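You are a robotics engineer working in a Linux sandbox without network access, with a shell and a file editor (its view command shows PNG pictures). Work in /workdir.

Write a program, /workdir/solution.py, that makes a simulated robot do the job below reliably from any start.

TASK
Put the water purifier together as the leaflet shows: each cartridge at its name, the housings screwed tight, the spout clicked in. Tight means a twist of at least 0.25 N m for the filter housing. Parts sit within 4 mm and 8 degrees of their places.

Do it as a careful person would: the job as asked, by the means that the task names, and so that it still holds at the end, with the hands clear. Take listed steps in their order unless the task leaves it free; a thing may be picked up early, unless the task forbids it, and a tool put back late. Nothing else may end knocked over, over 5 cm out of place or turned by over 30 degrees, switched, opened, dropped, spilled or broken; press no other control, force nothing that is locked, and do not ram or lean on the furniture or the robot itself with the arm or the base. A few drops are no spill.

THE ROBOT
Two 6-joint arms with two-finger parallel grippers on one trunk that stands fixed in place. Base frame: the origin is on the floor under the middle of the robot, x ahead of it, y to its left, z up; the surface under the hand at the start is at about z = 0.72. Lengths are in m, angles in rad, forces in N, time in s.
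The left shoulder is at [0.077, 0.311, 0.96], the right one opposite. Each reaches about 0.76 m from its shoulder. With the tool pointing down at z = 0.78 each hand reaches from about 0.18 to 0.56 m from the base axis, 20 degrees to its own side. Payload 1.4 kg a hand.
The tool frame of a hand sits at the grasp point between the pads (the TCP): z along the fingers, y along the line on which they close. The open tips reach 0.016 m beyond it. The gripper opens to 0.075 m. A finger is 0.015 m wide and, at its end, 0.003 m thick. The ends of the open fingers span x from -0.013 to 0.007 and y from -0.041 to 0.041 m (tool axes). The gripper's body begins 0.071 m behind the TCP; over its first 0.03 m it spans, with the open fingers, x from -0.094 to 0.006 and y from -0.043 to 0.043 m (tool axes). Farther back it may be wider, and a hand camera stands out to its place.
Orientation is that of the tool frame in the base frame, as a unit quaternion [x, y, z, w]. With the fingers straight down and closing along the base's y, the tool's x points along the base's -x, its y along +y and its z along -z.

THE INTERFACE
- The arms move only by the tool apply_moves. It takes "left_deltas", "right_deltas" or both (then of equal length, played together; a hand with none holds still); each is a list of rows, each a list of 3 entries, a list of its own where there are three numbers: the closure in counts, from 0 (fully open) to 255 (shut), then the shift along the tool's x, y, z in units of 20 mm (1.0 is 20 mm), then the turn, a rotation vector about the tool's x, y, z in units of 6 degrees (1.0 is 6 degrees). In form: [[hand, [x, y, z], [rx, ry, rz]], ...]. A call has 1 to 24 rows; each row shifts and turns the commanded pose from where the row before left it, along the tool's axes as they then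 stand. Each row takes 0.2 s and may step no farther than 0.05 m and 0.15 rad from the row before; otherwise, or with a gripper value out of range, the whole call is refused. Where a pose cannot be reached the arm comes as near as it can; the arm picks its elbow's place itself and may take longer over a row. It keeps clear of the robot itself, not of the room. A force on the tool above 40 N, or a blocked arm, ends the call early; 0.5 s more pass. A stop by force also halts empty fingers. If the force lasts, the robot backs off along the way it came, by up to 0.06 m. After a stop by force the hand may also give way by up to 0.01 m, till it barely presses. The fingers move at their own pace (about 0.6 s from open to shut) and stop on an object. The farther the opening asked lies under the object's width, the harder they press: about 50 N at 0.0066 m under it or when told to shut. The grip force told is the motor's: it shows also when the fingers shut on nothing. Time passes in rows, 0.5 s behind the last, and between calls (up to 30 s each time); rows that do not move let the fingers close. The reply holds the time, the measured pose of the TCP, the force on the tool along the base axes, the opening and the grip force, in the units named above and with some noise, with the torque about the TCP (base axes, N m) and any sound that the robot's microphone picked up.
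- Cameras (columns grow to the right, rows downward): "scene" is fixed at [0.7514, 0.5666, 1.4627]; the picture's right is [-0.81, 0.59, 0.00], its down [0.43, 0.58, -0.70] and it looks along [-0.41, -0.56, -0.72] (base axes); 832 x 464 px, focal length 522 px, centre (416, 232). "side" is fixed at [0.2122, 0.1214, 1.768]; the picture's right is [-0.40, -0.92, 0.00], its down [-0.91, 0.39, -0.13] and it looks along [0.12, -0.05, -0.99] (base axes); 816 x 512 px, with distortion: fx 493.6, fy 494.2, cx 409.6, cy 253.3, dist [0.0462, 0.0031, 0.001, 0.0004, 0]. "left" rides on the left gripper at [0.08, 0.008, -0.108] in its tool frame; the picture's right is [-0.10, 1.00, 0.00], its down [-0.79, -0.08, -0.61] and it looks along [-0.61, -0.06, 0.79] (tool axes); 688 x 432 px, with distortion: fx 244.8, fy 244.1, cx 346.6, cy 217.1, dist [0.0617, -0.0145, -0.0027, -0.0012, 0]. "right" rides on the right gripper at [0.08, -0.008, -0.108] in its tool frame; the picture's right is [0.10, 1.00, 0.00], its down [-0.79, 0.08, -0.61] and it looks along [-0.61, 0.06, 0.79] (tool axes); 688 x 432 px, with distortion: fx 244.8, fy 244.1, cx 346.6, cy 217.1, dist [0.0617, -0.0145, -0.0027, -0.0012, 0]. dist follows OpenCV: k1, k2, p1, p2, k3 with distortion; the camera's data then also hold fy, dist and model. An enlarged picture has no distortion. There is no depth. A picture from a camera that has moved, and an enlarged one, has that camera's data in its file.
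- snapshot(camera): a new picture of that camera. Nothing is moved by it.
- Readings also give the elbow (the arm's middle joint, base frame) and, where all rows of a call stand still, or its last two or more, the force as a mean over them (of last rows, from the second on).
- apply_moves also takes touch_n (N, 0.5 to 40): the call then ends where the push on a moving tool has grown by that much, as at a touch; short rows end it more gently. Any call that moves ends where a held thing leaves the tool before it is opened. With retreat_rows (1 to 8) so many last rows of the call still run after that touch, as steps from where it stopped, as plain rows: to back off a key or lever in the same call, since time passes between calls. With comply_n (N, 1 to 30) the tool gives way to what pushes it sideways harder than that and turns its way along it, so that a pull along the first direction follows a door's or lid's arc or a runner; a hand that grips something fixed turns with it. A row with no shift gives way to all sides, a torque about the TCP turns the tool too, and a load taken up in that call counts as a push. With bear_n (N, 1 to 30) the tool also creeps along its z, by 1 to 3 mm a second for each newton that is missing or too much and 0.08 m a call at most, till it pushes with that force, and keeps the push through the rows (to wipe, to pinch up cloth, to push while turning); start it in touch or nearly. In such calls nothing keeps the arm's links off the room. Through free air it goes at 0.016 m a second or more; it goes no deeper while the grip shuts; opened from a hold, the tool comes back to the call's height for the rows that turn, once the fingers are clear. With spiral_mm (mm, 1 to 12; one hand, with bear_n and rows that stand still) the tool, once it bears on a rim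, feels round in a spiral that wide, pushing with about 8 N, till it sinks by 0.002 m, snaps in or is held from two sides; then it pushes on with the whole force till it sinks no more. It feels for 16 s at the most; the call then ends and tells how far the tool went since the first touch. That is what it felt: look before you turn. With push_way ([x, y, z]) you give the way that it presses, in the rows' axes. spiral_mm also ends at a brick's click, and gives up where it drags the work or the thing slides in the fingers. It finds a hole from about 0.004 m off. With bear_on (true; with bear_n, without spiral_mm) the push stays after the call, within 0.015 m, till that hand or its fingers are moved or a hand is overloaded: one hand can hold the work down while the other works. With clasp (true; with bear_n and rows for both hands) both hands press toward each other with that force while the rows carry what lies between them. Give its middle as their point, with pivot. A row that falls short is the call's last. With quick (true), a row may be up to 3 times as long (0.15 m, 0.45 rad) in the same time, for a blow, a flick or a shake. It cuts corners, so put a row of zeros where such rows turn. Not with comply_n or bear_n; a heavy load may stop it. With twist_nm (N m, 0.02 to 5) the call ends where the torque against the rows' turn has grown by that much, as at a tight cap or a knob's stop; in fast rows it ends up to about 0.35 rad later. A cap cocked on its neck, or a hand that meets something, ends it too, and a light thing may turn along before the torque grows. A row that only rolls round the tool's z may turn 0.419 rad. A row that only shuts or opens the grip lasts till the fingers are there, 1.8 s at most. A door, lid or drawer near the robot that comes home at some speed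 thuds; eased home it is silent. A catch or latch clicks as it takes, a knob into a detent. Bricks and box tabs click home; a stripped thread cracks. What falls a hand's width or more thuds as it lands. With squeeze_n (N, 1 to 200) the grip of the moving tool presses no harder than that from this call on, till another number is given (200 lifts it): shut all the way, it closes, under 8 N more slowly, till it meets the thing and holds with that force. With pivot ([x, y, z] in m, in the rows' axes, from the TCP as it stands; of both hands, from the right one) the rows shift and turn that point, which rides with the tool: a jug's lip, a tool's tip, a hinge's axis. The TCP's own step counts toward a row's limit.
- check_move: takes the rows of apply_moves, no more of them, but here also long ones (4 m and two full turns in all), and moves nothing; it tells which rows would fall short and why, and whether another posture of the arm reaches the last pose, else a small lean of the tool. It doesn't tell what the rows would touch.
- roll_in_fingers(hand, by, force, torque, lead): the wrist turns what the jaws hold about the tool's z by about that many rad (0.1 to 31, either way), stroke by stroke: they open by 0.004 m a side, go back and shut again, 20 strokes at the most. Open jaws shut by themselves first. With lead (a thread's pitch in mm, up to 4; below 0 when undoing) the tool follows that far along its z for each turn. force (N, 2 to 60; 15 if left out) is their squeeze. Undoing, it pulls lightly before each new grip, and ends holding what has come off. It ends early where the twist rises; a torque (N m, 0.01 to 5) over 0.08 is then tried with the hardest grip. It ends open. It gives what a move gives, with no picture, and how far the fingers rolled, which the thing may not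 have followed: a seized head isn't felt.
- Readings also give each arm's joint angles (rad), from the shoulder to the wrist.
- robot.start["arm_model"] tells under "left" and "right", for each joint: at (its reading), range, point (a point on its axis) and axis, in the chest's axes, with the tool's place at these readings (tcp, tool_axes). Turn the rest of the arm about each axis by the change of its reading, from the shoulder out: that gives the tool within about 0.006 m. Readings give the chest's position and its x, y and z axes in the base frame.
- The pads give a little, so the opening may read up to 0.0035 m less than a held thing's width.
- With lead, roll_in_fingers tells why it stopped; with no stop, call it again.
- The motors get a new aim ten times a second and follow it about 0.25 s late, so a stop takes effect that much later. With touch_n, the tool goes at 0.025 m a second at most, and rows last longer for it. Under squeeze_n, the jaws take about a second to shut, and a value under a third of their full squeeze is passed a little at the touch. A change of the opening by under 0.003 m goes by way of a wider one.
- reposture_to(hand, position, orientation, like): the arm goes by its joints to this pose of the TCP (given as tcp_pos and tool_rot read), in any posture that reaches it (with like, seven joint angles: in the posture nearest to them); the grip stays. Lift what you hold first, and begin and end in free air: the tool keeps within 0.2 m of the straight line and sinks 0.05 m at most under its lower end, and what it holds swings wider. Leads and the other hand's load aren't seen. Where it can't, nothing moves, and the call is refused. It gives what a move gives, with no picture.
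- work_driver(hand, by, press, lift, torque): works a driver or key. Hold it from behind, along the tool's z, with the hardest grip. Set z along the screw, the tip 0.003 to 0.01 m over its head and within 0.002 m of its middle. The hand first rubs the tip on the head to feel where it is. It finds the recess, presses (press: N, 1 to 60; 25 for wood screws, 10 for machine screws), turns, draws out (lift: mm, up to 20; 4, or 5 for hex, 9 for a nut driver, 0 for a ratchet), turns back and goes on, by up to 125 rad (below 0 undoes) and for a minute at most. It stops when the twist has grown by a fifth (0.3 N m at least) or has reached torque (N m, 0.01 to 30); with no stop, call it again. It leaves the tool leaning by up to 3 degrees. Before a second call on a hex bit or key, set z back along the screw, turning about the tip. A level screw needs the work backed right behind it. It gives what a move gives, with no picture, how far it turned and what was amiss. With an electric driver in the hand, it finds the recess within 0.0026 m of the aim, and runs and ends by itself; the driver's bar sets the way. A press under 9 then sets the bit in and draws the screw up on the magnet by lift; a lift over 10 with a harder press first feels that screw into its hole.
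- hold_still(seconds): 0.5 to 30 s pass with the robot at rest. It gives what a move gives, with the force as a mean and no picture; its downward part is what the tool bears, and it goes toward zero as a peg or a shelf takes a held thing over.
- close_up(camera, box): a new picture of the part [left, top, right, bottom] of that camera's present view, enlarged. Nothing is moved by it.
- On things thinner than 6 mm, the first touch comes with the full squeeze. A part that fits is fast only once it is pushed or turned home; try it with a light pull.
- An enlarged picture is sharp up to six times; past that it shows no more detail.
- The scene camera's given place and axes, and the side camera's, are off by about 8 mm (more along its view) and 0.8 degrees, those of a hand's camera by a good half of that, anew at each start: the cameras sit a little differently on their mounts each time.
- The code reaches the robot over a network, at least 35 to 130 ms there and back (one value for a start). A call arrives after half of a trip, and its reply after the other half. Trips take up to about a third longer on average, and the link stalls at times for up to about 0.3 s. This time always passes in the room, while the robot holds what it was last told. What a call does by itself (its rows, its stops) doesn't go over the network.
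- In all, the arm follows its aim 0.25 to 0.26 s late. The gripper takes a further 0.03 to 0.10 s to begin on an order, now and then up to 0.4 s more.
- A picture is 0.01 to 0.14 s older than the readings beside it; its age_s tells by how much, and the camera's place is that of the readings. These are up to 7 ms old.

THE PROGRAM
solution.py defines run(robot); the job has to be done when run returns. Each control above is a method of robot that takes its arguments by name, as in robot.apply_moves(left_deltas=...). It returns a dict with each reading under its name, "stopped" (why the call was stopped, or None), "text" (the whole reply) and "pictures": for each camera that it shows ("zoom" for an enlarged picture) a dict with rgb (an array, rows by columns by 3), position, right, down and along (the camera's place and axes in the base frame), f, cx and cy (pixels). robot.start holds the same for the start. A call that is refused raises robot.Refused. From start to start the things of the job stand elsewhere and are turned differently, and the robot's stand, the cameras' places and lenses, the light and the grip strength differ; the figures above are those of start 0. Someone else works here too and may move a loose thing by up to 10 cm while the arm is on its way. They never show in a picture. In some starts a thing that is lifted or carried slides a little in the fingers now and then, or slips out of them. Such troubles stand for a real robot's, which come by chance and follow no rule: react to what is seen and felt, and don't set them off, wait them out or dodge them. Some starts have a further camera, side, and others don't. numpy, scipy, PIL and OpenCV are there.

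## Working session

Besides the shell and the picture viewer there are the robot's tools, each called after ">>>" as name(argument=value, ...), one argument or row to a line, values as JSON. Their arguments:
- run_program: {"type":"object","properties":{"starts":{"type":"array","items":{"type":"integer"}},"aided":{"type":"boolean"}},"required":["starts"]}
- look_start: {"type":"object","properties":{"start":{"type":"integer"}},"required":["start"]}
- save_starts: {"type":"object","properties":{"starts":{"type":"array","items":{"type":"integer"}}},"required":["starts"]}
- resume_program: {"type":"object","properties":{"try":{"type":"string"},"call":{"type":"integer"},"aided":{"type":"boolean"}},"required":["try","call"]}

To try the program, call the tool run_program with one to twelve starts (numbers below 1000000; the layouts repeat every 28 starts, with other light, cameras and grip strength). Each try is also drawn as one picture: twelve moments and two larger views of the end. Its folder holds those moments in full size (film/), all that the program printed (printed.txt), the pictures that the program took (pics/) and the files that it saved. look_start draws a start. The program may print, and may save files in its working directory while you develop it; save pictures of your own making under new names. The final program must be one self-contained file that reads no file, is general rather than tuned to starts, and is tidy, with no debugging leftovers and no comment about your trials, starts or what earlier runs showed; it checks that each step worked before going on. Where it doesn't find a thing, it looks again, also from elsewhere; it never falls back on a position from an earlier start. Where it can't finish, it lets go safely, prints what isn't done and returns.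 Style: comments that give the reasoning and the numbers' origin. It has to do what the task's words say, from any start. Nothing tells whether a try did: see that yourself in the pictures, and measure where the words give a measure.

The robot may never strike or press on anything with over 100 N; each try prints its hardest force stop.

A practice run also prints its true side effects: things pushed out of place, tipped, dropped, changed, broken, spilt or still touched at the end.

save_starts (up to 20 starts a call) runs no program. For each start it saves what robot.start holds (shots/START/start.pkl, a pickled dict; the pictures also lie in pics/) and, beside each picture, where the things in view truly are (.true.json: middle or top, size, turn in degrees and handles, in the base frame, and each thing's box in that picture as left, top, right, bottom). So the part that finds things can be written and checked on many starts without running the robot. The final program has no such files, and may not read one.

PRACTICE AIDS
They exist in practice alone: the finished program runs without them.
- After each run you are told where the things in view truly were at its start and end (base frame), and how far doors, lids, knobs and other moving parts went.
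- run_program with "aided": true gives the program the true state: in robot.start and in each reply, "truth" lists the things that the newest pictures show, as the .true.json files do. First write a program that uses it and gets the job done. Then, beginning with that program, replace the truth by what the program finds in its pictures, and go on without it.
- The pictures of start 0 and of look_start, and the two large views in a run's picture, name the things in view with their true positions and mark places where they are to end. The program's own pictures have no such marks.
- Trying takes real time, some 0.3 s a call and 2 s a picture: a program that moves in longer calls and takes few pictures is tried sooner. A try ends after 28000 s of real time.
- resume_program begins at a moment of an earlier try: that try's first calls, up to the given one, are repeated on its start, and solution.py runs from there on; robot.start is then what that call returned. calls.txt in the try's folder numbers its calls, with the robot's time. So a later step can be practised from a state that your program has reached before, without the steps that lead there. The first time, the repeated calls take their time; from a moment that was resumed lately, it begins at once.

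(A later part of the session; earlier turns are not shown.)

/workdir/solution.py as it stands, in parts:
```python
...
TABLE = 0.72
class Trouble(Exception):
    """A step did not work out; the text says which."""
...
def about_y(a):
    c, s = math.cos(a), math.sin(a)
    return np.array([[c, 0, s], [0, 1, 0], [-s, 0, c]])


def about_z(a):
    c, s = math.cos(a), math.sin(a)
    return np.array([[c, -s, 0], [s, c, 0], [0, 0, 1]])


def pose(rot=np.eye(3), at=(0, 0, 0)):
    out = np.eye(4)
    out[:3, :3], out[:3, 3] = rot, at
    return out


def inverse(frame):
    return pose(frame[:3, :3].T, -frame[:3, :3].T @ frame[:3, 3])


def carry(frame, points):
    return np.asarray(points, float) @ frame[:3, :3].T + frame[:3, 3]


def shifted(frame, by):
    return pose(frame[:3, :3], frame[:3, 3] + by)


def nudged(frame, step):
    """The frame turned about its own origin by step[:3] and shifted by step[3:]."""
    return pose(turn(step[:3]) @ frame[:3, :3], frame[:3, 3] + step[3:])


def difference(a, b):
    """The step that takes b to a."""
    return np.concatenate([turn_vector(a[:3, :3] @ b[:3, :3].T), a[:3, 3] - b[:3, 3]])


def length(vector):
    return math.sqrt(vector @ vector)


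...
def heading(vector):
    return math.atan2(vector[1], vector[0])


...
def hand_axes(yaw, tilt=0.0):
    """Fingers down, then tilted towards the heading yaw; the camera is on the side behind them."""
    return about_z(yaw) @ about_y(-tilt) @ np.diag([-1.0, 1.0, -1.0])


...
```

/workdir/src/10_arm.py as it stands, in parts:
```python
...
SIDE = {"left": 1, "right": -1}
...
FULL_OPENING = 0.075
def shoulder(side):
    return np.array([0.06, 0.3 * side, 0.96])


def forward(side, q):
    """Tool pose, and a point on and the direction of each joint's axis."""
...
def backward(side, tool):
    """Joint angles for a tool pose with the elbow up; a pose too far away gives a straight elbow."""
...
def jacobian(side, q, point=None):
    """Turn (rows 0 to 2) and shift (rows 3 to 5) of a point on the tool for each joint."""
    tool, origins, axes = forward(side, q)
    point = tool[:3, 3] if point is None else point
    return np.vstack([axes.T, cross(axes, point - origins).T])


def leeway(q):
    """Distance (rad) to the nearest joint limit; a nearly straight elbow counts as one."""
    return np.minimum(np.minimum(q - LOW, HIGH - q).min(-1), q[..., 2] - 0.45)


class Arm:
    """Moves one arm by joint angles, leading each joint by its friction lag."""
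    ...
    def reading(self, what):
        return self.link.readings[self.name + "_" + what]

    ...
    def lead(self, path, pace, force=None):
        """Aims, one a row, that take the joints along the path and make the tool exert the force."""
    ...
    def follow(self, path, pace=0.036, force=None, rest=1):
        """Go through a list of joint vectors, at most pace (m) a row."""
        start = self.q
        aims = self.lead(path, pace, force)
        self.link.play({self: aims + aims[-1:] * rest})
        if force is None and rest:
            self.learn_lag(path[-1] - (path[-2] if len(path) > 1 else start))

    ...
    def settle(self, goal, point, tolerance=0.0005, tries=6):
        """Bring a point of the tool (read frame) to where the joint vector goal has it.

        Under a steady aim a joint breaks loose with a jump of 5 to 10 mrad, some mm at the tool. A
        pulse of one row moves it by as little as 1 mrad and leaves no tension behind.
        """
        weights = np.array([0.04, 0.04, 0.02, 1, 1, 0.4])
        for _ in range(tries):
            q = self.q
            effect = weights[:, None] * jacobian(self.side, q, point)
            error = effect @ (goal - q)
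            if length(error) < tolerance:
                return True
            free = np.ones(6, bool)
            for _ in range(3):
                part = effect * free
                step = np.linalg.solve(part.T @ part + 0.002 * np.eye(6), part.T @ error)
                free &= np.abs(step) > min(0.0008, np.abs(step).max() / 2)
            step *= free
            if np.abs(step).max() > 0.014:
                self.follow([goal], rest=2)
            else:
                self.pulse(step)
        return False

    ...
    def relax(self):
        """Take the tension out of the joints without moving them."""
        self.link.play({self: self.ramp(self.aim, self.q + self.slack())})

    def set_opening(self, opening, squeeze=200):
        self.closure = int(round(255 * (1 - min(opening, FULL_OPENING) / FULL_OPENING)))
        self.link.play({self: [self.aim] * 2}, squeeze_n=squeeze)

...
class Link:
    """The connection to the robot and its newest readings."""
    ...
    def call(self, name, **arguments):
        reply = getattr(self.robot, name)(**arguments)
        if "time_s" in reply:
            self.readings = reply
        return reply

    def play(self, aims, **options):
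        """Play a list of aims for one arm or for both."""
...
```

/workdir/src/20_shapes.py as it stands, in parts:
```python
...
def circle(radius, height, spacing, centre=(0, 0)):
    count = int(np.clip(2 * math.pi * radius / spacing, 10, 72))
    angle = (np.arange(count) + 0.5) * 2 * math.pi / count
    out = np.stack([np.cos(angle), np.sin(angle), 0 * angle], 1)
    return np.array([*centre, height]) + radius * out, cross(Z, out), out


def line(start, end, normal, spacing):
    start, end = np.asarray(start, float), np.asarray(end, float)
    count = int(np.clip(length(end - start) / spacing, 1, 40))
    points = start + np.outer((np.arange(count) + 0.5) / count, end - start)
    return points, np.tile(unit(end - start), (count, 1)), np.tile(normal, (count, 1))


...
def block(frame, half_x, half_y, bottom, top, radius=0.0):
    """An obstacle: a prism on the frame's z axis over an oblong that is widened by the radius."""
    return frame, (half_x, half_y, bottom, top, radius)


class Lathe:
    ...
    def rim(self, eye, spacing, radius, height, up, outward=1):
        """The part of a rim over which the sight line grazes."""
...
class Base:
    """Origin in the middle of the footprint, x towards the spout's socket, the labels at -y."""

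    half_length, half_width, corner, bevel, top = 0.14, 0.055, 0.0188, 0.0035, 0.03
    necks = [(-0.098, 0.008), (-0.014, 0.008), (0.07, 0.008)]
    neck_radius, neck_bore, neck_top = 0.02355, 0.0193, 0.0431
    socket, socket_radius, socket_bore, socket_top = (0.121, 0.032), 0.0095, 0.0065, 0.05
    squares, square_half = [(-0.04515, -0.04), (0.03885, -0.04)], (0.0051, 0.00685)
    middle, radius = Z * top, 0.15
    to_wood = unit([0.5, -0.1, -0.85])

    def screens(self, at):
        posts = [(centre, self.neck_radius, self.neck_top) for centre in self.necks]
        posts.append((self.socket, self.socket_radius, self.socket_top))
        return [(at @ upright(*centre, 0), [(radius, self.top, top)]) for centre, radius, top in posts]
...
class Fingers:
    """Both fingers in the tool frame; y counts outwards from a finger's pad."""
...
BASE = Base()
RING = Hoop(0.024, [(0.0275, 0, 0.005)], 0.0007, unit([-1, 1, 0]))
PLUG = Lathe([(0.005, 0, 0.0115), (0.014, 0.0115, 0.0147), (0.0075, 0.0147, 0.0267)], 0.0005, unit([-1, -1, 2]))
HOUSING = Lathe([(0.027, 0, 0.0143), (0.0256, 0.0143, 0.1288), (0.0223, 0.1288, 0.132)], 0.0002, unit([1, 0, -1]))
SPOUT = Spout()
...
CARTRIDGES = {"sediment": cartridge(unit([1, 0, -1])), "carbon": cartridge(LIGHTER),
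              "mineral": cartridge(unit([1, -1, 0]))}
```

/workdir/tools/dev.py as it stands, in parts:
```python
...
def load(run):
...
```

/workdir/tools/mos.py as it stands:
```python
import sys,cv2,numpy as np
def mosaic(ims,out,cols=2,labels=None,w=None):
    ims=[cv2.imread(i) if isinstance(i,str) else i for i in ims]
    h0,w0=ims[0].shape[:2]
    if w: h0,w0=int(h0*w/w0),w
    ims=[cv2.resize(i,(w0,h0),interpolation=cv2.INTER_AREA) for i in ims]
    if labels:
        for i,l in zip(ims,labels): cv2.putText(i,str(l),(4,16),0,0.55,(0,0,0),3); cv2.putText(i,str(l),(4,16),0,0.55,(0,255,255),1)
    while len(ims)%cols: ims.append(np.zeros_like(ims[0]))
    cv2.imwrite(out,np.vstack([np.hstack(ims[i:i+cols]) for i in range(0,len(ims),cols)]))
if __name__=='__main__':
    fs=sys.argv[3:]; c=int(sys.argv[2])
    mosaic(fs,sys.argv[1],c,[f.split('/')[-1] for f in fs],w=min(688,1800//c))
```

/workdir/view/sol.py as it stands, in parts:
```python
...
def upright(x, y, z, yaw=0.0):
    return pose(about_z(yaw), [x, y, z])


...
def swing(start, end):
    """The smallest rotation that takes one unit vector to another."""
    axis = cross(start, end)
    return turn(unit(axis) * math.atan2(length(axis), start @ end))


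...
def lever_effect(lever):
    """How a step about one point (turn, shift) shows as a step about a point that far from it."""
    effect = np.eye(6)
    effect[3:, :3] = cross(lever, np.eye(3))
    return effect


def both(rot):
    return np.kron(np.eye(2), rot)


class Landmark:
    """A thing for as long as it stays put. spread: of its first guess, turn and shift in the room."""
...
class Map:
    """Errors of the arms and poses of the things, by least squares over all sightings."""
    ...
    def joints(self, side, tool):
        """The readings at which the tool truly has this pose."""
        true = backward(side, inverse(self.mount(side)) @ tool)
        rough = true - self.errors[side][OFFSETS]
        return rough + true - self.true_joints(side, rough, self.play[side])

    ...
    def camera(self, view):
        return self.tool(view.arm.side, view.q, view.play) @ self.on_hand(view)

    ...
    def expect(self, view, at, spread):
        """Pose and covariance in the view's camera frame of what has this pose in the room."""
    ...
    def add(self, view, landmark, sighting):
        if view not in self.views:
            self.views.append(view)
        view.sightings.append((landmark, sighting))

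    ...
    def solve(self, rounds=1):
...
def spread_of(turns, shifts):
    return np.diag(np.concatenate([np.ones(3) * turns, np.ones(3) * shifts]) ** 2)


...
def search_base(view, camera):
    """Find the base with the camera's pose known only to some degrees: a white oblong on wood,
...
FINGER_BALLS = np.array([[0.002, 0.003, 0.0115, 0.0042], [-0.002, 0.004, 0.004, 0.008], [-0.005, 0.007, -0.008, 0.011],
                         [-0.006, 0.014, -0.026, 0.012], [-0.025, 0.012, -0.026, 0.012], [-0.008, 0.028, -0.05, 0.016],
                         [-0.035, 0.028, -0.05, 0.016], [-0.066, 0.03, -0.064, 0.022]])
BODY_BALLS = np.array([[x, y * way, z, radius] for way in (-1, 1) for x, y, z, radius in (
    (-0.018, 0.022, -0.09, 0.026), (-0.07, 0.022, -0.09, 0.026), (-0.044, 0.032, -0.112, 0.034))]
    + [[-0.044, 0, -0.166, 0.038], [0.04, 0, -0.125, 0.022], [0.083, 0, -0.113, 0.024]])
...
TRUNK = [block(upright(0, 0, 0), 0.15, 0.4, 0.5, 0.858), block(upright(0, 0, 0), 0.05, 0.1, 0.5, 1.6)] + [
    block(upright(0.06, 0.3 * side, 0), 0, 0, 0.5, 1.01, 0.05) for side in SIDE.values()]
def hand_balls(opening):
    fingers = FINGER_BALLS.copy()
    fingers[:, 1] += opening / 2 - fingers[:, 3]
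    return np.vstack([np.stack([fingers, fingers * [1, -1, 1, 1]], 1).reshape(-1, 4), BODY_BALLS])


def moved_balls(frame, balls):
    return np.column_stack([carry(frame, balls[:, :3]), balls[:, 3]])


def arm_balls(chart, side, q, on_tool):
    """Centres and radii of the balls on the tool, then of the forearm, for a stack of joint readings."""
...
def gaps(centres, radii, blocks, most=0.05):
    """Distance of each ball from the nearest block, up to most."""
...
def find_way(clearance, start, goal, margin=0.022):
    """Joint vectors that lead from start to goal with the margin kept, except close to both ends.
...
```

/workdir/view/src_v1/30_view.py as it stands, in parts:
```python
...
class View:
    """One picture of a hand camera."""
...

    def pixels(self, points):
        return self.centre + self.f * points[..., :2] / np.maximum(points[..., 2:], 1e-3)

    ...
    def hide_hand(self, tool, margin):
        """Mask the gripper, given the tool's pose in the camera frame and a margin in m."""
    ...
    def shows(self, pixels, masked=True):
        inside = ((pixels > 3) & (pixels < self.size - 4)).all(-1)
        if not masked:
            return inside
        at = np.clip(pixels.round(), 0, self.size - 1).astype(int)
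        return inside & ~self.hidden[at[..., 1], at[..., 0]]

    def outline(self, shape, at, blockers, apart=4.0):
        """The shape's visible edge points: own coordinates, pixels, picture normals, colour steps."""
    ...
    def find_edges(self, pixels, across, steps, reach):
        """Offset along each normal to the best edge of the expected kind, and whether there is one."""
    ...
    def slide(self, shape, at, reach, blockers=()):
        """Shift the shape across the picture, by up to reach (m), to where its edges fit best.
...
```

View /workdir/view/a.png

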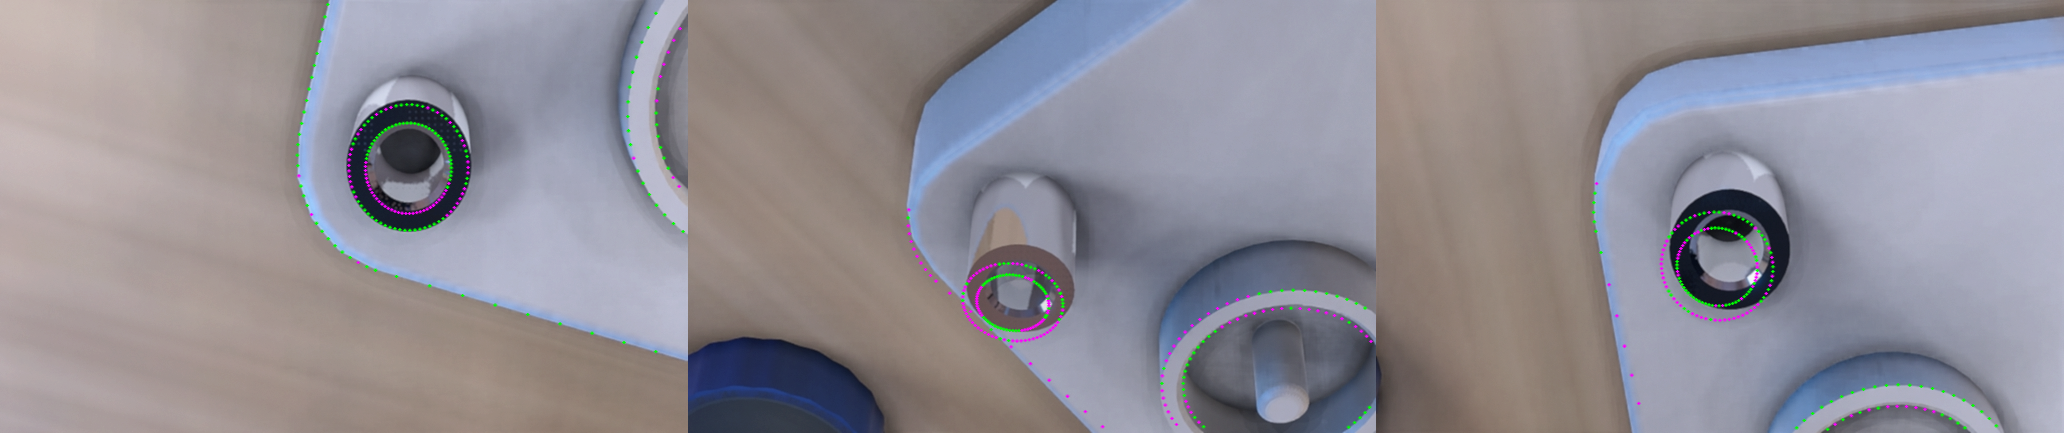

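```bash
cd /workdir; export OMP_NUM_THREADS=1; sed -i 's/(0.121, 0.032), 0.0095, 0.0065, 0.05/(0.122, 0.032), 0.009, 0.006, 0.05/' src/20_shapes.py
cat > src/70_parts.py <<'E'
# ---------------------------------------------------------------- the parts and how they are held

TIP_CORNERS = np.array([[0.006, 0, 0.0155], [-0.0023, 0, 0.0156], [-0.0122, 0, 0.0069]])
SPINS = pose(about_z(np.radians(np.arange(0, 360, 15))))


class Grip:
    """Holds are poses of the tool in the part's frame. The hand leans about the line on which the
    fingers close; a lean of 10 to 25 degrees lets the camera see the foot of the part best."""

    def __init__(self, width, squeeze, stand_off, pad, heights, leans, spins=(0,), by_tips=False):
        self.width, self.squeeze, self.stand_off = width, squeeze, stand_off
        holds, self.leans, self.costs = [], [], []
        for (rank, height), lean, spin in itertools.product(enumerate(heights), np.radians(leans), np.radians(spins)):
            rot = hand_axes(spin, lean)
            lowest = ((TIP_CORNERS - pad) @ rot[2]).min() if by_tips else 0
            holds.append(pose(rot, Z * (height - lowest) - rot @ pad))
            self.leans.append(lean)
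            self.costs.append(0.1 * rank + 2 * max(0, 0.15 - lean) + 2.5 * max(0, lean - 0.42))
        self.holds, self.leans, self.costs = np.array(holds), np.array(self.leans), np.array(self.costs)


LEANS = [-90, -75, -60, -45, -30, -15, 0, 10, 20, 30, 40, 50, 60, 75, 90]
RING_GRIP = Grip(0.055, 12, 0.03, np.array([0.001, 0, 0.012]), [-0.001], [0, 10, 20, 30, 40], by_tips=True)
PLUG_GRIP = Grip(0.015, 20, 0.035, np.array([0, 0, 0.009]), [0.0162], LEANS[3:-2], by_tips=True)
CARTRIDGE_GRIP = Grip(0.0346, 25, 0.055, np.array([-0.004, 0, -0.001]), [0.075, 0.055], LEANS)
HOUSING_GRIP = Grip(0.0512, 30, 0.065, np.array([-0.004, 0, -0.001]), [0.108, 0.085], LEANS)
SPOUT_GRIP = Grip(0.008, 50, 0.075, np.array([-0.004, 0, -0.001]), [0.152], [0, 10, 20, 30, 40, 50],
                  [-120, -105, -90, -75, -60, 60, 75, 90, 105, 120])


class Part:
    """A part lies about (mark), is in a hand (holder, in_hand), or has been fitted (seat)."""

    def __init__(self, name, shape, grip=None):
        self.name, self.shape, self.grip = name, shape, grip
        self.mark = self.holder = self.in_hand = self.seat = None


def ease(room, gap):
    """Cost of a posture from its room to the joint limits (rad) and to other things (m)."""
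    return np.where((room > 0.07) & (gap > 0), 0.03 / np.maximum(room - 0.04, 1e-3) + 0.004 / (np.abs(gap) + 0.002), np.inf)


E
cat > src/80_job.py <<'E'
# ---------------------------------------------------------------- seeing

class Eyes:
    """Keeps track of where the base and the parts are."""

    def __init__(self, link):
        self.link, self.chart = link, Map()
        self.arms = [Arm(link, name) for name in SIDE]
        self.lenses = {arm: View(arm, link.readings["pictures"][arm.name]) for arm in self.arms}
        self.base = Part("base", BASE)
        self.parts = [Part("seal ring", RING, RING_GRIP) for _ in range(3)]
        self.parts += [Part(name + " cartridge", shape, CARTRIDGE_GRIP) for name, shape in CARTRIDGES.items()]
        self.parts += [Part("end plug", PLUG, PLUG_GRIP) for _ in range(3)]
        self.parts += [Part("housing", HOUSING, HOUSING_GRIP) for _ in range(3)]
        self.parts.append(Part("spout", SPOUT, SPOUT_GRIP))
        self.fixtures = []

    def tool(self, arm):
        return self.chart.tool(arm.side, arm.q)

    def where(self, part):
        if part.holder:
            return self.tool(part.holder) @ part.in_hand
        if part.mark:
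            return part.mark.pose
        return None if part.seat is None else self.base.mark.pose @ part.seat

    def known(self, *but):
        """The things whose place is known, with their poses."""
        placed = [(part, self.where(part)) for part in [self.base] + self.parts if part not in but]
        return [(part, at) for part, at in placed if at is not None]

    def picture(self, arm, points=None):
        """An enlarged picture that takes in these points of the room, or all but the lens's rim."""
        lens = self.lenses[arm]
        size, middle = lens.size * 0.884, lens.size * [0.5, 0.442]
        if points is not None:
            pixels = lens.pixels(carry(inverse(self.tool(arm) @ self.chart.on_hand(lens)), points))
            low, high = np.clip(pixels.min(0) - 12, 0, lens.size), np.clip(pixels.max(0) + 12, 0, lens.size)
            size = lens.size * np.clip(((high - low) / lens.size).max(), 0.3, 0.884)
            middle = np.clip((low + high) / 2, size / 2, lens.size - size / 2)
        box = [int(edge) for edge in (*(middle - size / 2), *(middle + size / 2))]
        view = View(arm, self.link.call("close_up", camera=arm.name, box=box)["pictures"]["zoom"])
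        view.hide_hand(inverse(self.chart.on_hand(view)), 0.0015 if self.chart.fingers else 0.007)
        return view

    def screens(self, view, *but):
        back = inverse(self.chart.camera(view))
        return [screen for part, at in self.known(*but) for screen in part.shape.screens(back @ at)]

    def sight(self, view, part, at, spread, slip=0.004):
        """Fit a part near the pose where it is expected in the camera frame, or return None."""
        screens = self.screens(view, part)
        fits = []
        for start in (at, view.slide(part.shape, at, slip + 0.003, screens)[0]):
            fit = view.fit(part.shape, start, spread, screens)
            if fit and fit.count >= 14:
                fits.append(fit)
                if fit.support > 0.85:
                    break
        best = max(fits, key=lambda fit: fit.support, default=None)
        return best if best and best.support > 0.55 else None

    def observe(self, view, part):
        """Add what the view shows of a thing that lies about; if it has moved, start it afresh."""
        mark = part.mark
        at, spread = self.chart.expect(view, mark.pose, mark.spread)
        _, loose = self.chart.expect(view, mark.pose, mark.spread + spread_of(0.03, 0.003))
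        sighting = self.sight(view, part, at, loose)
        note("observe", part.name, sighting and (round(sighting.support, 2), sighting.count), view=view,
             shape=part.shape, at=sighting.pose if sighting else at, screens=self.screens(view, part))
        if sighting is None:
            return False
        misfit = sighting.misfit(at)
        surprise = math.sqrt(misfit @ np.linalg.solve(sighting.root @ spread @ sighting.root.T + np.eye(6), misfit))
        note("  surprise", round(surprise, 1), "shift", (sighting.pose[:3, 3] - at[:3, 3]) * 1e3)
        if surprise > 6:
            part.mark = resting(part.shape, mark.pose, 0.01)
        self.chart.add(view, part.mark, sighting)
        return True

    def observe_held(self, view, part):
        on_hand = self.chart.on_hand(view)
        into = both(on_hand[:3, :3].T)
        # The pads fix the part's axis between them; along them it may slide and pivot.
        pivot = lever_effect(part.in_hand[:3, 3])
        spread = into @ pivot @ spread_of([0.01, 0.06, 0.02], [0.002, 0.0006, 0.002]) @ pivot.T @ into.T
        at = inverse(on_hand) @ part.in_hand
        sighting = self.sight(view, part, at, spread)
        note("held", part.name, sighting and (round(sighting.support, 2), sighting.count,
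             difference(on_hand @ sighting.pose, part.in_hand) * 1e3), view=view,
             shape=part.shape, at=sighting.pose if sighting else at, screens=self.screens(view, part))
        if sighting:
            part.in_hand = on_hand @ sighting.pose
        return sighting is not None

    def look(self, arm, points, things):
        """Take a picture of the points and bring these things up to date. Returns those seen."""
        view = self.picture(arm, points)
        seen = [part for part in things if part.holder and self.observe_held(view, part)]
        seen += [part for part in things if part.mark and self.observe(view, part)]
        if view.sightings:
            self.chart.solve()
        view.forget()
        return seen


def resting(shape, at, doubt):
    """A landmark for a thing that rests near this pose, doubt (m) being how far off it may be."""
    if shape is BASE:
        return Landmark(upright(at[0, 3], at[1, 3], TABLE, heading(at[:3, 0])),
                        spread_of([0.0005, 0.0005, 0.2], [doubt, doubt, 0.0002]))
    if at[2, 2] > 0.98:
        return Landmark(pose(swing(at[:3, 2], Z) @ at[:3, :3], at[:3, 3]),
                        spread_of([0.015, 0.015, 0.2], [doubt, doubt, 0.004]))
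    return Landmark(at, spread_of(0.1, [doubt, doubt, 0.005]))


def corners(shape, at, margin=0.0):
    """Points that span a shape."""
    balls = moved_balls(at, shape.balls())
    return np.vstack([balls[:, :3] + way * (balls[:, 3:] + margin) for way in np.vstack([np.eye(3), -np.eye(3)])])


# ---------------------------------------------------------------- moving

class Hands(Eyes):
    """Takes the hands to things without touching others."""

    def obstacles(self, arm, *but):
        blocks = self.fixtures + [one for part, at in self.known(*but) if part.holder is not arm
                                  for one in part.shape.blocks(at)]
        for other in self.arms:
            if other is not arm:
                centres, radii = arm_balls(self.chart, other.side, other.q, np.array([[-0.02, 0, -0.03, 0.065],
                                                                                     [-0.005, 0, -0.11, 0.1]]))
                blocks += [block(pose(at=at), 0, 0, -radius, radius, radius) for at, radius in zip(centres, radii)]
        return blocks

    def held_by(self, arm):
        return next((part for part in self.parts if part.holder is arm), None)

    def clearance(self, arm, q, on_tool, blocks):
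        """Least gap for each of a stack of joint readings; the boards count as a floor."""
        centres, radii = arm_balls(self.chart, arm.side, q, on_tool)
        floor = np.full(len(radii), TABLE + 0.024)
        floor[:2 * len(FINGER_BALLS)] = floor[2 * len(FINGER_BALLS) + len(BODY_BALLS):] = TABLE
        least = np.minimum(gaps(centres, radii, blocks), centres[..., 2] - radii - floor).min(-1)
        return np.minimum(least, gaps(centres[..., :-4, :], radii[:-4], TRUNK).min(-1))

    def travel(self, arm, goal, opening=None):
        """Go to a tool pose through free air."""
        held = self.held_by(arm)
        on_tool = hand_balls(max(arm.opening, opening or 0))
        if held:
            on_tool = np.vstack([on_tool, moved_balls(held.in_hand, held.shape.balls())])
        blocks = self.obstacles(arm)
        way = find_way(lambda q: self.clearance(arm, q, on_tool, blocks), arm.q, self.chart.joints(arm.side, goal))
        note("travel", arm.name, len(way), goal[:3, 3])
        if opening is not None:
            arm.ask_opening(opening)
        arm.follow(way, rest=2)

    def glide(self, arm, goal, pace=0.012, **options):
        """Go to a tool pose along a straight line."""
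        start = self.tool(arm)
        step = difference(goal, start)
        count = 1 + int(max(length(step[3:]) / 0.02, length(step[:3]) / 0.1))
        path = self.chart.joints(arm.side, np.array([nudged(start, step * (k + 1) / count) for k in range(count)]))
        if leeway(path).min() < 0:
            raise Trouble("a place is out of reach")
        arm.follow(list(path), pace, **options)

    def settle(self, arm, goal, point, tolerance):
        """Bring a point of the tool exactly to where the goal pose has it."""
        q = self.chart.joints(arm.side, goal)
        before = carry(self.tool(arm), point) - carry(goal, point)
        calls = len(self.link.robot.log)
        arm.settle(q, point, tolerance)
        note("settle", before * 1e3, "->", (carry(self.tool(arm), point) - carry(goal, point)) * 1e3,
             np.degrees(difference(self.tool(arm), goal)[:3]), len(self.link.robot.log) - calls)

    def options(self, arm, part, at, rise, holds):
        """For each hold, the cost and the tool pose of the best way to have the part at this pose:
        the open hand must get there along its fingers, and the part straight up by rise."""
        spins = SPINS[:1] if part.shape is SPOUT else SPINS
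        tools = at @ spins @ holds[:, None]
        back = tools[..., :3, 2] * -part.grip.stand_off
        q = self.chart.joints(arm.side, np.array([shifted(tools, by) for by in (
            0, back / 2, back, Z * rise / 2, Z * rise)]))
        room, gap = leeway(q).min(0), np.zeros(tools.shape[:2])
        near = room > 0.07
        if near.any():
            on_tool = hand_balls(part.grip.width + 0.008)
            gap[near] = self.clearance(arm, q[:, near], on_tool, self.obstacles(arm, part)).min(0)
        costs = ease(room, gap) + (0.25 * (q[..., 4] - math.pi / 2) ** 2 + 0.03 * q[..., 5] ** 2).max(0)
        best = costs.argmin(1)
        return costs.min(1), tools[np.arange(len(holds)), best]

    def pick(self, arm, part, tool):
        """Grasp a part with the tool at about this pose, and lift it."""
        grip = part.grip
        hold = inverse(part.mark.pose) @ tool
        self.travel(arm, tool @ pose(at=-Z * grip.stand_off), grip.width + 0.016)
        if part not in self.look(arm, corners(part.shape, part.mark.pose, 0.03), [part]):
            raise Trouble(f"the {part.name} is not where it was")
        tool = part.mark.pose @ hold
        self.glide(arm, tool @ pose(at=-Z * 0.012))
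        self.glide(arm, tool, 0.004, rest=2)
        self.settle(arm, tool, np.zeros(3), 0.0012)
        arm.set_opening(0, grip.squeeze)
        note("gripped", arm.opening, arm.reading("finger_force"), difference(self.tool(arm), tool) * 1e3)
        if abs(arm.opening - grip.width + 0.001) > 0.0035:
            raise Trouble(f"the fingers missed the {part.name}")
        part.in_hand = inverse(self.tool(arm)) @ part.mark.pose
        part.holder, part.mark = arm, None
        part.in_hand[1, 3] -= carry(part.in_hand, Z * hold[2, 3])[1]
        self.glide(arm, shifted(self.tool(arm), Z * 0.04))

    def over(self, part, target, height):
        """The tool pose that has the held part on the target's axis, this high above it."""
        now = self.where(part)
        rot = target[:3, :3] if part.shape is SPOUT else swing(now[:3, 2], target[:3, 2]) @ now[:3, :3]
        return pose(rot, carry(target, Z * height)) @ inverse(part.in_hand)


E
python3 - <<'E'
p='/workdir/src/10_arm.py'; s=open(p).read()
s=s.replace('''    def set_opening(self, opening, squeeze=200):
        self.closure = int(round(255 * (1 - min(opening, FULL_OPENING) / FULL_OPENING)))
''','''    def ask_opening(self, opening):
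        """The fingers go to this opening during the next move."""
        self.closure = int(round(255 * (1 - min(opening, FULL_OPENING) / FULL_OPENING)))

    def set_opening(self, opening, squeeze=200):
        self.ask_opening(opening)
''')
s=s.replace('''        """Bring a point of the tool (read frame) to where the joint vector goal has it.''','''        """Bring a point in the tool frame to where the joint vector goal has it.''')
s=s.replace("effect = weights[:, None] * jacobian(self.side, q, point)","effect = weights[:, None] * jacobian(self.side, q, carry(forward(self.side, q)[0], point))")
open(p,'w').write(s)
p='/workdir/src/30_view.py'; s=open(p).read()
s=s.replace('''    def pixels(self''','''    def forget(self):
        """Free the picture; the sightings stay."""
        self.image = self.blurs = self.hidden = None

    def pixels(self''',1)
open(p,'w').write(s)
E
cat > tools/harness.py <<'E'
# ---- development harness (not part of the final program)
import pickle as _pk, time as _tm, io as _io, os as _os
np.set_printoptions(precision=2,suppress=True,linewidth=200)
def _strip(r):
    r=dict(r)
    if r.get('pictures'): r['pictures']={k:{a:b for a,b in c.items() if a!='rgb'} for k,c in r['pictures'].items()}
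    return r
_REC=[None]; _NOTES=[]
class Rec:
    def __init__(s,robot,skip=0):
        s._r=robot; s.start=robot.start; s.Refused=robot.Refused; s.log=[None]*skip+[dict(n=skip,name='start',res=_strip(robot.start))]; s.t0=_tm.time(); _REC[0]=s
    def __getattr__(s,name):
        if name.startswith('_'): raise AttributeError(name)
        def f(**k):
            t=_tm.time()
            try: r=getattr(s._r,name)(**k)
            except s.Refused as e:
                s.log.append(dict(n=len(s.log),name=name,args=k,refused=str(e))); raise
            s.log.append(dict(n=len(s.log),name=name,args=k,res=_strip(r),wall=_tm.time()-t,t=t-s.t0))
            if r.get('stopped'): note('STOPPED',name,r['stopped'])
            if 'heard' in r.get('text','') or 'sound' in r.get('text',''): note('SOUND',[l for l in r['text'].split('\n') if 'heard' in l or 'sound' in l])
            return r
        return f
    def save(s):
        _pk.dump(s.log,open('log.pkl','wb')); note('wall',round(_tm.time()-s.t0),'robot',round(sum(l.get('wall',0) for l in s.log if l)))
        open('notes.txt','w').write('\n'.join(_NOTES)+'\n')
def _fmt(a):
    if isinstance(a,(tuple,list)): return '('+' '.join(map(_fmt,a))+')'
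    if isinstance(a,(float,np.floating)): return '%.4g'%a
    if isinstance(a,np.ndarray): return np.array2string(a,precision=3 if abs(a).max(initial=0)<1 else 1,suppress_small=True).replace('\n','')
    return str(a)
def note(*a,view=None,shape=None,at=None,screens=()):
    n=len(_REC[0].log)-1 if _REC[0] else 0
    _NOTES.append('%d '%n+' '.join(map(_fmt,a)))
    if not _REC[0]: print(_NOTES[-1])
    if view is not None and _REC[0]:
        if not hasattr(view,'dbg'): view.dbg=np.clip(np.exp(view.image[...,::-1])-12,0,255).astype(np.uint8).copy(); view.dbgn=n
        own,px,ac,st=view.outline(shape,at,screens)
        if len(px):
            off,ok=view.find_edges(px,ac,st,2); ok&=abs(off)<1.2
            for p,k in zip(px,ok): cv2.circle(view.dbg,tuple((p*8).round().astype(int).tolist()),8,(0,255,0) if k else (255,0,255),-1,cv2.LINE_AA,3)
        cv2.imwrite('fit_%04d.jpg'%view.dbgn,view.dbg)
def _named(): return {k:v for k,v in globals().items() if isinstance(v,type) and v.__module__==Rec.__module__ or isinstance(v,(Lathe,Base,Grip))}|{'C'+k:v for k,v in CARTRIDGES.items()}
def checkpoint(job,name):
    names={id(v):k for k,v in _named().items()}; link=job.link
    class P(_pk.Pickler):
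        def persistent_id(s,o):
            if o is link: return 'LINK'
            if isinstance(o,np.ndarray) and o.size>50000: return 'NONE'
            return names.get(id(o))
    n=len(_REC[0].log)-1
    with open('ck_%s.pkl'%name,'wb') as f: P(f).dump((job,n))
    note('CHECKPOINT',name,n)
def restore(path,robot):
    link=Link(robot); named=_named()|{'LINK':link,'NONE':None}
    class U(_pk.Unpickler):
        def persistent_load(s,k): return named[k]
    job,n=U(open(path,'rb')).load(); link.robot=Rec(robot,n) if hasattr(robot,'apply_moves') else robot
    return job
E
cat > exp/common.py <<'E'
def survey_poses(side):
    out=[]
    for az,r,z,tilt,yaw in ((25,.27,1.01,6,0),(0,.22,1.01,3,0),(-5,.40,1.0,12,-65),(-40,.27,1.01,5,0),(-35,.42,1.0,14,70)):
        a=math.radians(az)*side
        p=shoulder(side)*[1,1,0]+[r*math.cos(a),r*math.sin(a),z]
        R=about_z(a)@about_y(-math.radians(tilt))@hand_axes(math.radians(yaw)*side)
        out.append(backward(side,pose(R,p)))
    return out if side>0 else out[::-1]
def dev_survey(J):
    import copy
    link=J.link; arms=J.arms; M=J.chart; P={a:survey_poses(a.side) for a in arms}; V=[]; T=list(link.readings['truth'])
    for k in range(5):
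        paths={a:[P[a][k]] for a in arms}
        if k==0:
            for a in arms: paths[a].insert(0,a.q-[0,.17,0,-.1,0,0])
        aims={a:a.lead(paths[a],.04) for a in arms}
        link.play({a:v+v[-1:]*2 for a,v in aims.items()})
        V+=[J.picture(a) for a in arms]
    for side in (1,-1):
        own=[v for v in V if v.arm.side==side]; v=own[0]; m=copy.copy(v); m.image=np.mean([u.image for u in own],0); m.blurs={}
        F=Fingers(v.opening); s=m.fit(F,m.slide(F,inverse(v.mount),.012)[0],spread_of(.005,.008)); M.fingers[side]=(m,s)
        for u in own: u.hide_hand(s.pose,.0015)
    for v in V:
        s=search_base(v,M.camera(v))
        if s:
            if J.base.mark is None: J.base.mark=resting(BASE,M.camera(v)@s.pose,1)
            M.add(v,J.base.mark,s)
    M.solve(3)
    b=[t for t in T if 'base' in t['name']][0]; G=J.base.mark.pose@inverse(upright(*b['centre'][:2],TABLE,np.radians(b['yaw'])))
    for t in T:
        p=next((p for p in J.parts if p.name in t['name'] and not p.mark and 'board' not in t['name']),None)
        if p and t['tilt']<10:
            c=np.array(t['centre']); yaw=np.radians(t['yaw'])
            if p.shape is SPOUT: c=c+about_z(yaw)@Y*.0255
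            p.mark=resting(p.shape,G@upright(c[0],c[1],t['foot_top_z'][0],yaw),.003)
    for v in V:
        for p in J.parts:
            if p.mark and v.shows(v.pixels(carry(inverse(M.camera(v))@p.mark.pose,p.shape.middle))): J.observe(v,p)
        v.forget()
    M.solve(2)
    for p in J.parts:
        if p.mark: note(p.name,(inverse(G)@p.mark.pose)[:3,3],p.mark.pose[:3,2])
    J.G=G
def best_plan(J,part,target,rise,arms=None):
    best=(np.inf,)
    for arm in arms or J.arms:
        c1,t1=J.options(arm,part,part.mark.pose,.04,part.grip.holds); c2,t2=J.options(arm,part,target,rise,part.grip.holds)
        c=c1+c2+part.grip.costs; k=c.argmin()
        if c[k]<best[0]: best=(c[k],arm,t1[k],t2[k],np.degrees(part.grip.leans[k]))
    note('plan',part.name,best[0],*( (best[1].name,best[4]) if len(best)>1 else ()))
    return best
def park(J,arm): J.travel(arm,pose(hand_axes(.5*arm.side,.15),[.27,.42*arm.side,1.02]))
def neck_seat(k,z): return upright(*BASE.necks[k],z)
def hover(J,arm,part,target,h,n=2,also=()):
    for i in range(n):
        goal=J.over(part,target(),h)
        if length(difference(goal,J.tool(arm))[3:])>.004: J.glide(arm,goal,.008,rest=2)
        J.settle(arm,goal,part.in_hand[:3,3],.0005)
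        J.look(arm,np.vstack([corners(part.shape,J.where(part),.01),carry(target(),circle(.09,0,1)[0])]),[part,J.base,*also])
        e=inverse(target())@J.where(part); note('HOVER',e[:3,3]*1e3,'tilt',np.degrees(e[:2,2]))
        if math.hypot(*e[:2,3])<.0005: break
def state(J,arm,part,target,what):
    e=inverse(target)@J.where(part); note(what,e[:3,3]*1e3,'tilt',np.degrees(e[:2,2]),'F',np.array(arm.reading('wrist_force')),'open',arm.opening)
def release(J,arm,part,at):
    arm.relax(); arm.set_opening(part.grip.width+.012); part.holder=None; part.mark=resting(part.shape,at,.003)
    J.glide(arm,J.tool(arm)@pose(at=-Z*part.grip.stand_off),.008,rest=2)
    J.look(arm,np.vstack([corners(part.shape,at,.01),carry(at,circle(.09,0,1)[0])]),[J.base,part])
    e=inverse(J.base.mark.pose)@part.mark.pose; note('RESULT',part.name,e[:3,3]*1e3,'tilt',np.degrees(e[:2,2]))
E
cat > exp/p1.py <<'E'
def run(robot):
    robot=Rec(robot)
    try:
        J=Hands(Link(robot)); dev_survey(J); park(J,J.arms[1]); checkpoint(J,'survey')
        for k in range(3):
            part=J.parts[k]; target=lambda:J.base.mark.pose@neck_seat(k,.03)
            c,arm,t1,t2,_=best_plan(J,part,target(),.05,J.arms[:1])
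            J.pick(arm,part,t1)
            J.travel(arm,shifted(t2,Z*.045))
            J.look(arm,None,[part,J.base])
            hover(J,arm,part,target,.017,3)
            J.glide(arm,J.over(part,target(),.002),.002,rest=2); state(J,arm,part,target(),'DOWN')
            J.look(arm,carry(target(),circle(.09,0,1)[0]),[part,J.base]); state(J,arm,part,target(),'DOWN')
            release(J,arm,part,target())
        checkpoint(J,'rings')
    finally: robot.save()
E
cat > tools/mk.sh <<'E'
#!/bin/sh
cd /workdir; cat src/*.py tools/harness.py exp/common.py exp/$1.py > solution.py; python3 -m py_compile solution.py
E
chmod +x tools/mk.sh; tools/mk.sh p1; python3 -m pyflakes solution.py 2>&1 | head
```

```text
python3.13: No module named pyflakes
```

>>> run_program(
  starts=[10],
  aided=true,
)

```text
start 10: the program crashed; ended at 37 s after 16 calls; force stops 0; side effects: none; picture: runs/015_start10/film.png
truly, at the start (base frame, m): purifier base middle [0.379, 0.083, 0.745], turned -34.0 degrees; seal ring middle [0.335, 0.306, 0.738], turned -90.0 degrees; sediment cartridge middle [0.451, 0.455, 0.778], turned -132.0 degrees; end plug middle [0.568, 0.381, 0.733], turned -98.0 degrees; seal ring middle [0.425, 0.306, 0.738], turned -90.0 degrees; carbon cartridge middle [0.513, 0.514, 0.77], turned 88.0 degrees; end plug middle [0.237, 0.25, 0.733], turned 53.0 degrees; seal ring middle [0.515, 0.306, 0.738], turned -90.0 degrees; mineral cartridge middle [0.221, 0.421, 0.737], turned 85.0 degrees; end plug middle [0.605, 0.319, 0.733], turned -3.0 degrees; filter housing middle [0.276, -0.076, 0.746], turned -179.0 degrees; filter housing middle [0.414, -0.292, 0.794], turned 18.0 degrees; filter housing middle [0.57, -0.13, 0.746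], turned -5.0 degrees; purifier spout middle [0.273, -0.305, 0.834], turned -102.0 degrees; housing board middle [0.379, -0.275, 0.736], turned -101.0 degrees; tea packet middle [0.43, -0.54, 0.731], turned -82.0 degrees
truly, at the end (base frame, m): purifier base middle [0.379, 0.083, 0.745], turned -34.0 degrees; seal ring middle [0.335, 0.306, 0.738], turned -90.0 degrees; sediment cartridge middle [0.451, 0.455, 0.778], turned -132.0 degrees; end plug middle [0.568, 0.381, 0.733], turned -98.0 degrees; seal ring middle [0.425, 0.306, 0.738], turned -90.0 degrees; carbon cartridge middle [0.513, 0.514, 0.77], turned 88.0 degrees; end plug middle [0.237, 0.25, 0.733], turned 53.0 degrees; seal ring middle [0.515, 0.306, 0.738], turned -90.0 degrees; mineral cartridge middle [0.221, 0.421, 0.737], turned 85.0 degrees; end plug middle [0.605, 0.319, 0.733], turned -3.0 degrees; filter housing middle [0.276, -0.076, 0.746], turned -179.0 degrees; filter housing middle [0.414, -0.292, 0.794], turned 18.0 degrees; filter housing middle [0.57, -0.13, 0.746], turned -5.0 degrees; purifier spout middle [0.273, -0.305, 0.834], turned -102.0 degrees; housing board middle [0.379, -0.275, 0.736], turned -101.0 degrees; tea packet middle [0.43, -0.54, 0.731], turned -82.0 degrees
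Traceback (most recent call last):
  File "solution.py", line 1511, in run
    c,arm,t1,t2,_=best_plan(J,part,target(),.05,J.arms[:1])
    ^^^^^^^^^^^^^
ValueError: not enough values to unpack (expected 5, got 1)
```

```bash
cd /workdir; export OMP_NUM_THREADS=1; ls runs/015_start10 | tr '\n' ' '; grep -v -e surprise -e observe runs/015_start10/notes.txt; grep -e observe runs/015_start10/notes.txt | awk '{printf "%s:%s%s ", $3,$(NF-1),$NF}'; grep surprise runs/015_start10/notes.txt | awk '{printf "%s ",$3}'; tail -3 runs/015_start10/calls.txt; python3 tools/mos.py view/a.png 2 runs/015_start10/fit_*.jpg
```

```text
calls.txt ck_survey.pkl film film.png fit_0015.jpg log.pkl notes.txt pics printed.txt solution.py 15 seal ring [0.335 0.307 0.736] [ 0.006 -0.011  1.   ]
15 seal ring [0.425 0.306 0.735] [0.007 0.    1.   ]
15 seal ring [0.515 0.306 0.735] [ 0.012 -0.013  1.   ]
15 sediment cartridge [0.451 0.455 0.728] [ 0.01  -0.005  1.   ]
15 carbon cartridge [0.514 0.514 0.719] [0.004 0.002 1.   ]
15 end plug [0.567 0.38  0.719] [-0.016  0.001  1.   ]
15 end plug [0.237 0.251 0.719] [ 0.006 -0.001  1.   ]
15 end plug [0.605 0.319 0.717] [-0.01  -0.016  1.   ]
15 housing [ 0.414 -0.292  0.725] [-0.001 -0.002  1.   ]
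15 spout [ 0.299 -0.31   0.733] [-0.019 -0.001  1.   ]
15 travel right 1 [ 0.3 -0.4  1. ]
16 CHECKPOINT survey 16
16 plan seal ring inf
16 wall 51 robot 35
seal:(158) seal:(152) seal:(0.9444) sediment:(0.8155) carbon:(0.8850) end:(117) end:(118) housing:(0.8976) seal:(156) seal:(151) seal:(0.9141) sediment:cartridgeNone carbon:(0.9341) end:(117) end:(116) end:(118) seal:(0.9429) end:(117) housing:(0.8168) seal:(139) seal:(162) seal:(0.9859) end:(117) end:(118) housing:(0.8272) spout:(0.6463) seal:(0.9850) seal:(0.8940) end:(118) end:(117) seal:(0.8925) end:plugNone end:plugNone housing:(0.8771) spout:(0.8102) seal:(0.946) seal:(0.8843) seal:(0.8940) sediment:(0.6938) carbon:(0.8842) housing:(0.8771) spout:(0.86112) 1 1.7 1.6 1.9 1 2.4 2.7 2 0.7 1.2 1.2 0.9 2.6 1.3 2.6 2.4 2.9 1.1 1.5 0.9 0.9 1.3 2.2 1.6 4.8 0.7 1.3 2.2 2.6 2.6 2.4 2.5 1.6 1.2 1.7 2.5 1.1 2 1.8 14 20.5 s close_up
15 20.7 s close_up
16 37.4 s apply_moves
```

```bash
cd /workdir; export OMP_NUM_THREADS=1; python3 - <<'E'
p='/workdir/src/80_job.py'; s=open(p).read()
s=s.replace('''            gap[near] = self.clearance(arm, q[:, near], on_tool, self.obstacles(arm, part)).min(0)
''','''            # What the part goes onto is no wider than the part, so it is not in the fingers' way.
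            blocks = [(frame, sizes) for frame, sizes in self.obstacles(arm, part)
                      if sizes[0] or length((frame - at)[:2, 3]) > 0.008]
            gap[near] = self.clearance(arm, q[:, near], on_tool, blocks).min(0)
''')
open(p,'w').write(s)
p='/workdir/exp/p1.py'; s=open(p).read()
s=s.replace('''    robot=Rec(robot)
    try:
        J=Hands(Link(robot)); dev_survey(J); park(J,J.arms[1]); checkpoint(J,'survey')
''','''    J=restore('/workdir/runs/015_start10/ck_survey.pkl',robot); robot=J.link.robot
    try:
''').replace("best_plan(J,part,target(),.05","best_plan(J,part,shifted(target(),Z*.003),.05")
open(p,'w').write(s)
E
tools/mk.sh p1
```

```text
(no output)
```

>>> resume_program(
  try="015_start10",
  call=16,
)

```text
start 10: the program ran to its end; ended at 163 s after 97 calls; force stops 0; side effects: none; picture: runs/016_start10/film.png
truly, at the start (base frame, m): purifier base middle [0.379, 0.083, 0.745], turned -34.0 degrees; seal ring middle [0.335, 0.306, 0.738], turned -90.0 degrees; sediment cartridge middle [0.451, 0.455, 0.778], turned -132.0 degrees; end plug middle [0.568, 0.381, 0.733], turned -98.0 degrees; seal ring middle [0.425, 0.306, 0.738], turned -90.0 degrees; carbon cartridge middle [0.513, 0.514, 0.77], turned 88.0 degrees; end plug middle [0.237, 0.25, 0.733], turned 53.0 degrees; seal ring middle [0.515, 0.306, 0.738], turned -90.0 degrees; mineral cartridge middle [0.221, 0.421, 0.737], turned 85.0 degrees; end plug middle [0.605, 0.319, 0.733], turned -3.0 degrees; filter housing middle [0.276, -0.076, 0.746], turned -179.0 degrees; filter housing middle [0.414, -0.292, 0.794], turned 18.0 degrees; filter housing middle [0.57, -0.13, 0.746], turned -5.0 degrees; purifier spout middle [0.273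, -0.305, 0.834], turned -102.0 degrees; housing board middle [0.379, -0.275, 0.736], turned -101.0 degrees; tea packet middle [0.43, -0.54, 0.731], turned -82.0 degrees
truly, at the end (base frame, m): purifier base middle [0.379, 0.083, 0.745], turned -34.0 degrees; seal ring middle [0.302, 0.144, 0.752], turned -127.0 degrees; sediment cartridge middle [0.451, 0.455, 0.778], turned -132.0 degrees; end plug middle [0.568, 0.381, 0.733], turned -98.0 degrees; seal ring middle [0.372, 0.098, 0.759], turned -128.0 degrees; carbon cartridge middle [0.513, 0.514, 0.77], turned 88.0 degrees; end plug middle [0.237, 0.25, 0.733], turned 53.0 degrees; seal ring middle [0.443, 0.051, 0.752], turned -123.0 degrees; mineral cartridge middle [0.221, 0.421, 0.737], turned 85.0 degrees; end plug middle [0.605, 0.319, 0.733], turned -3.0 degrees; filter housing middle [0.276, -0.076, 0.746], turned -179.0 degrees; filter housing middle [0.414, -0.292, 0.794], turned 18.0 degrees; filter housing middle [0.57, -0.13, 0.746], turned -5.0 degrees; purifier spout middle [0.273, -0.305, 0.834], turned -102.0 degrees; water purifier leaflet middle [0.694, -0.04, 0.853], turned -94.0 degrees; cartridge board middle [0.425, 0.37, 0.731], turned -90.0 degrees
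```

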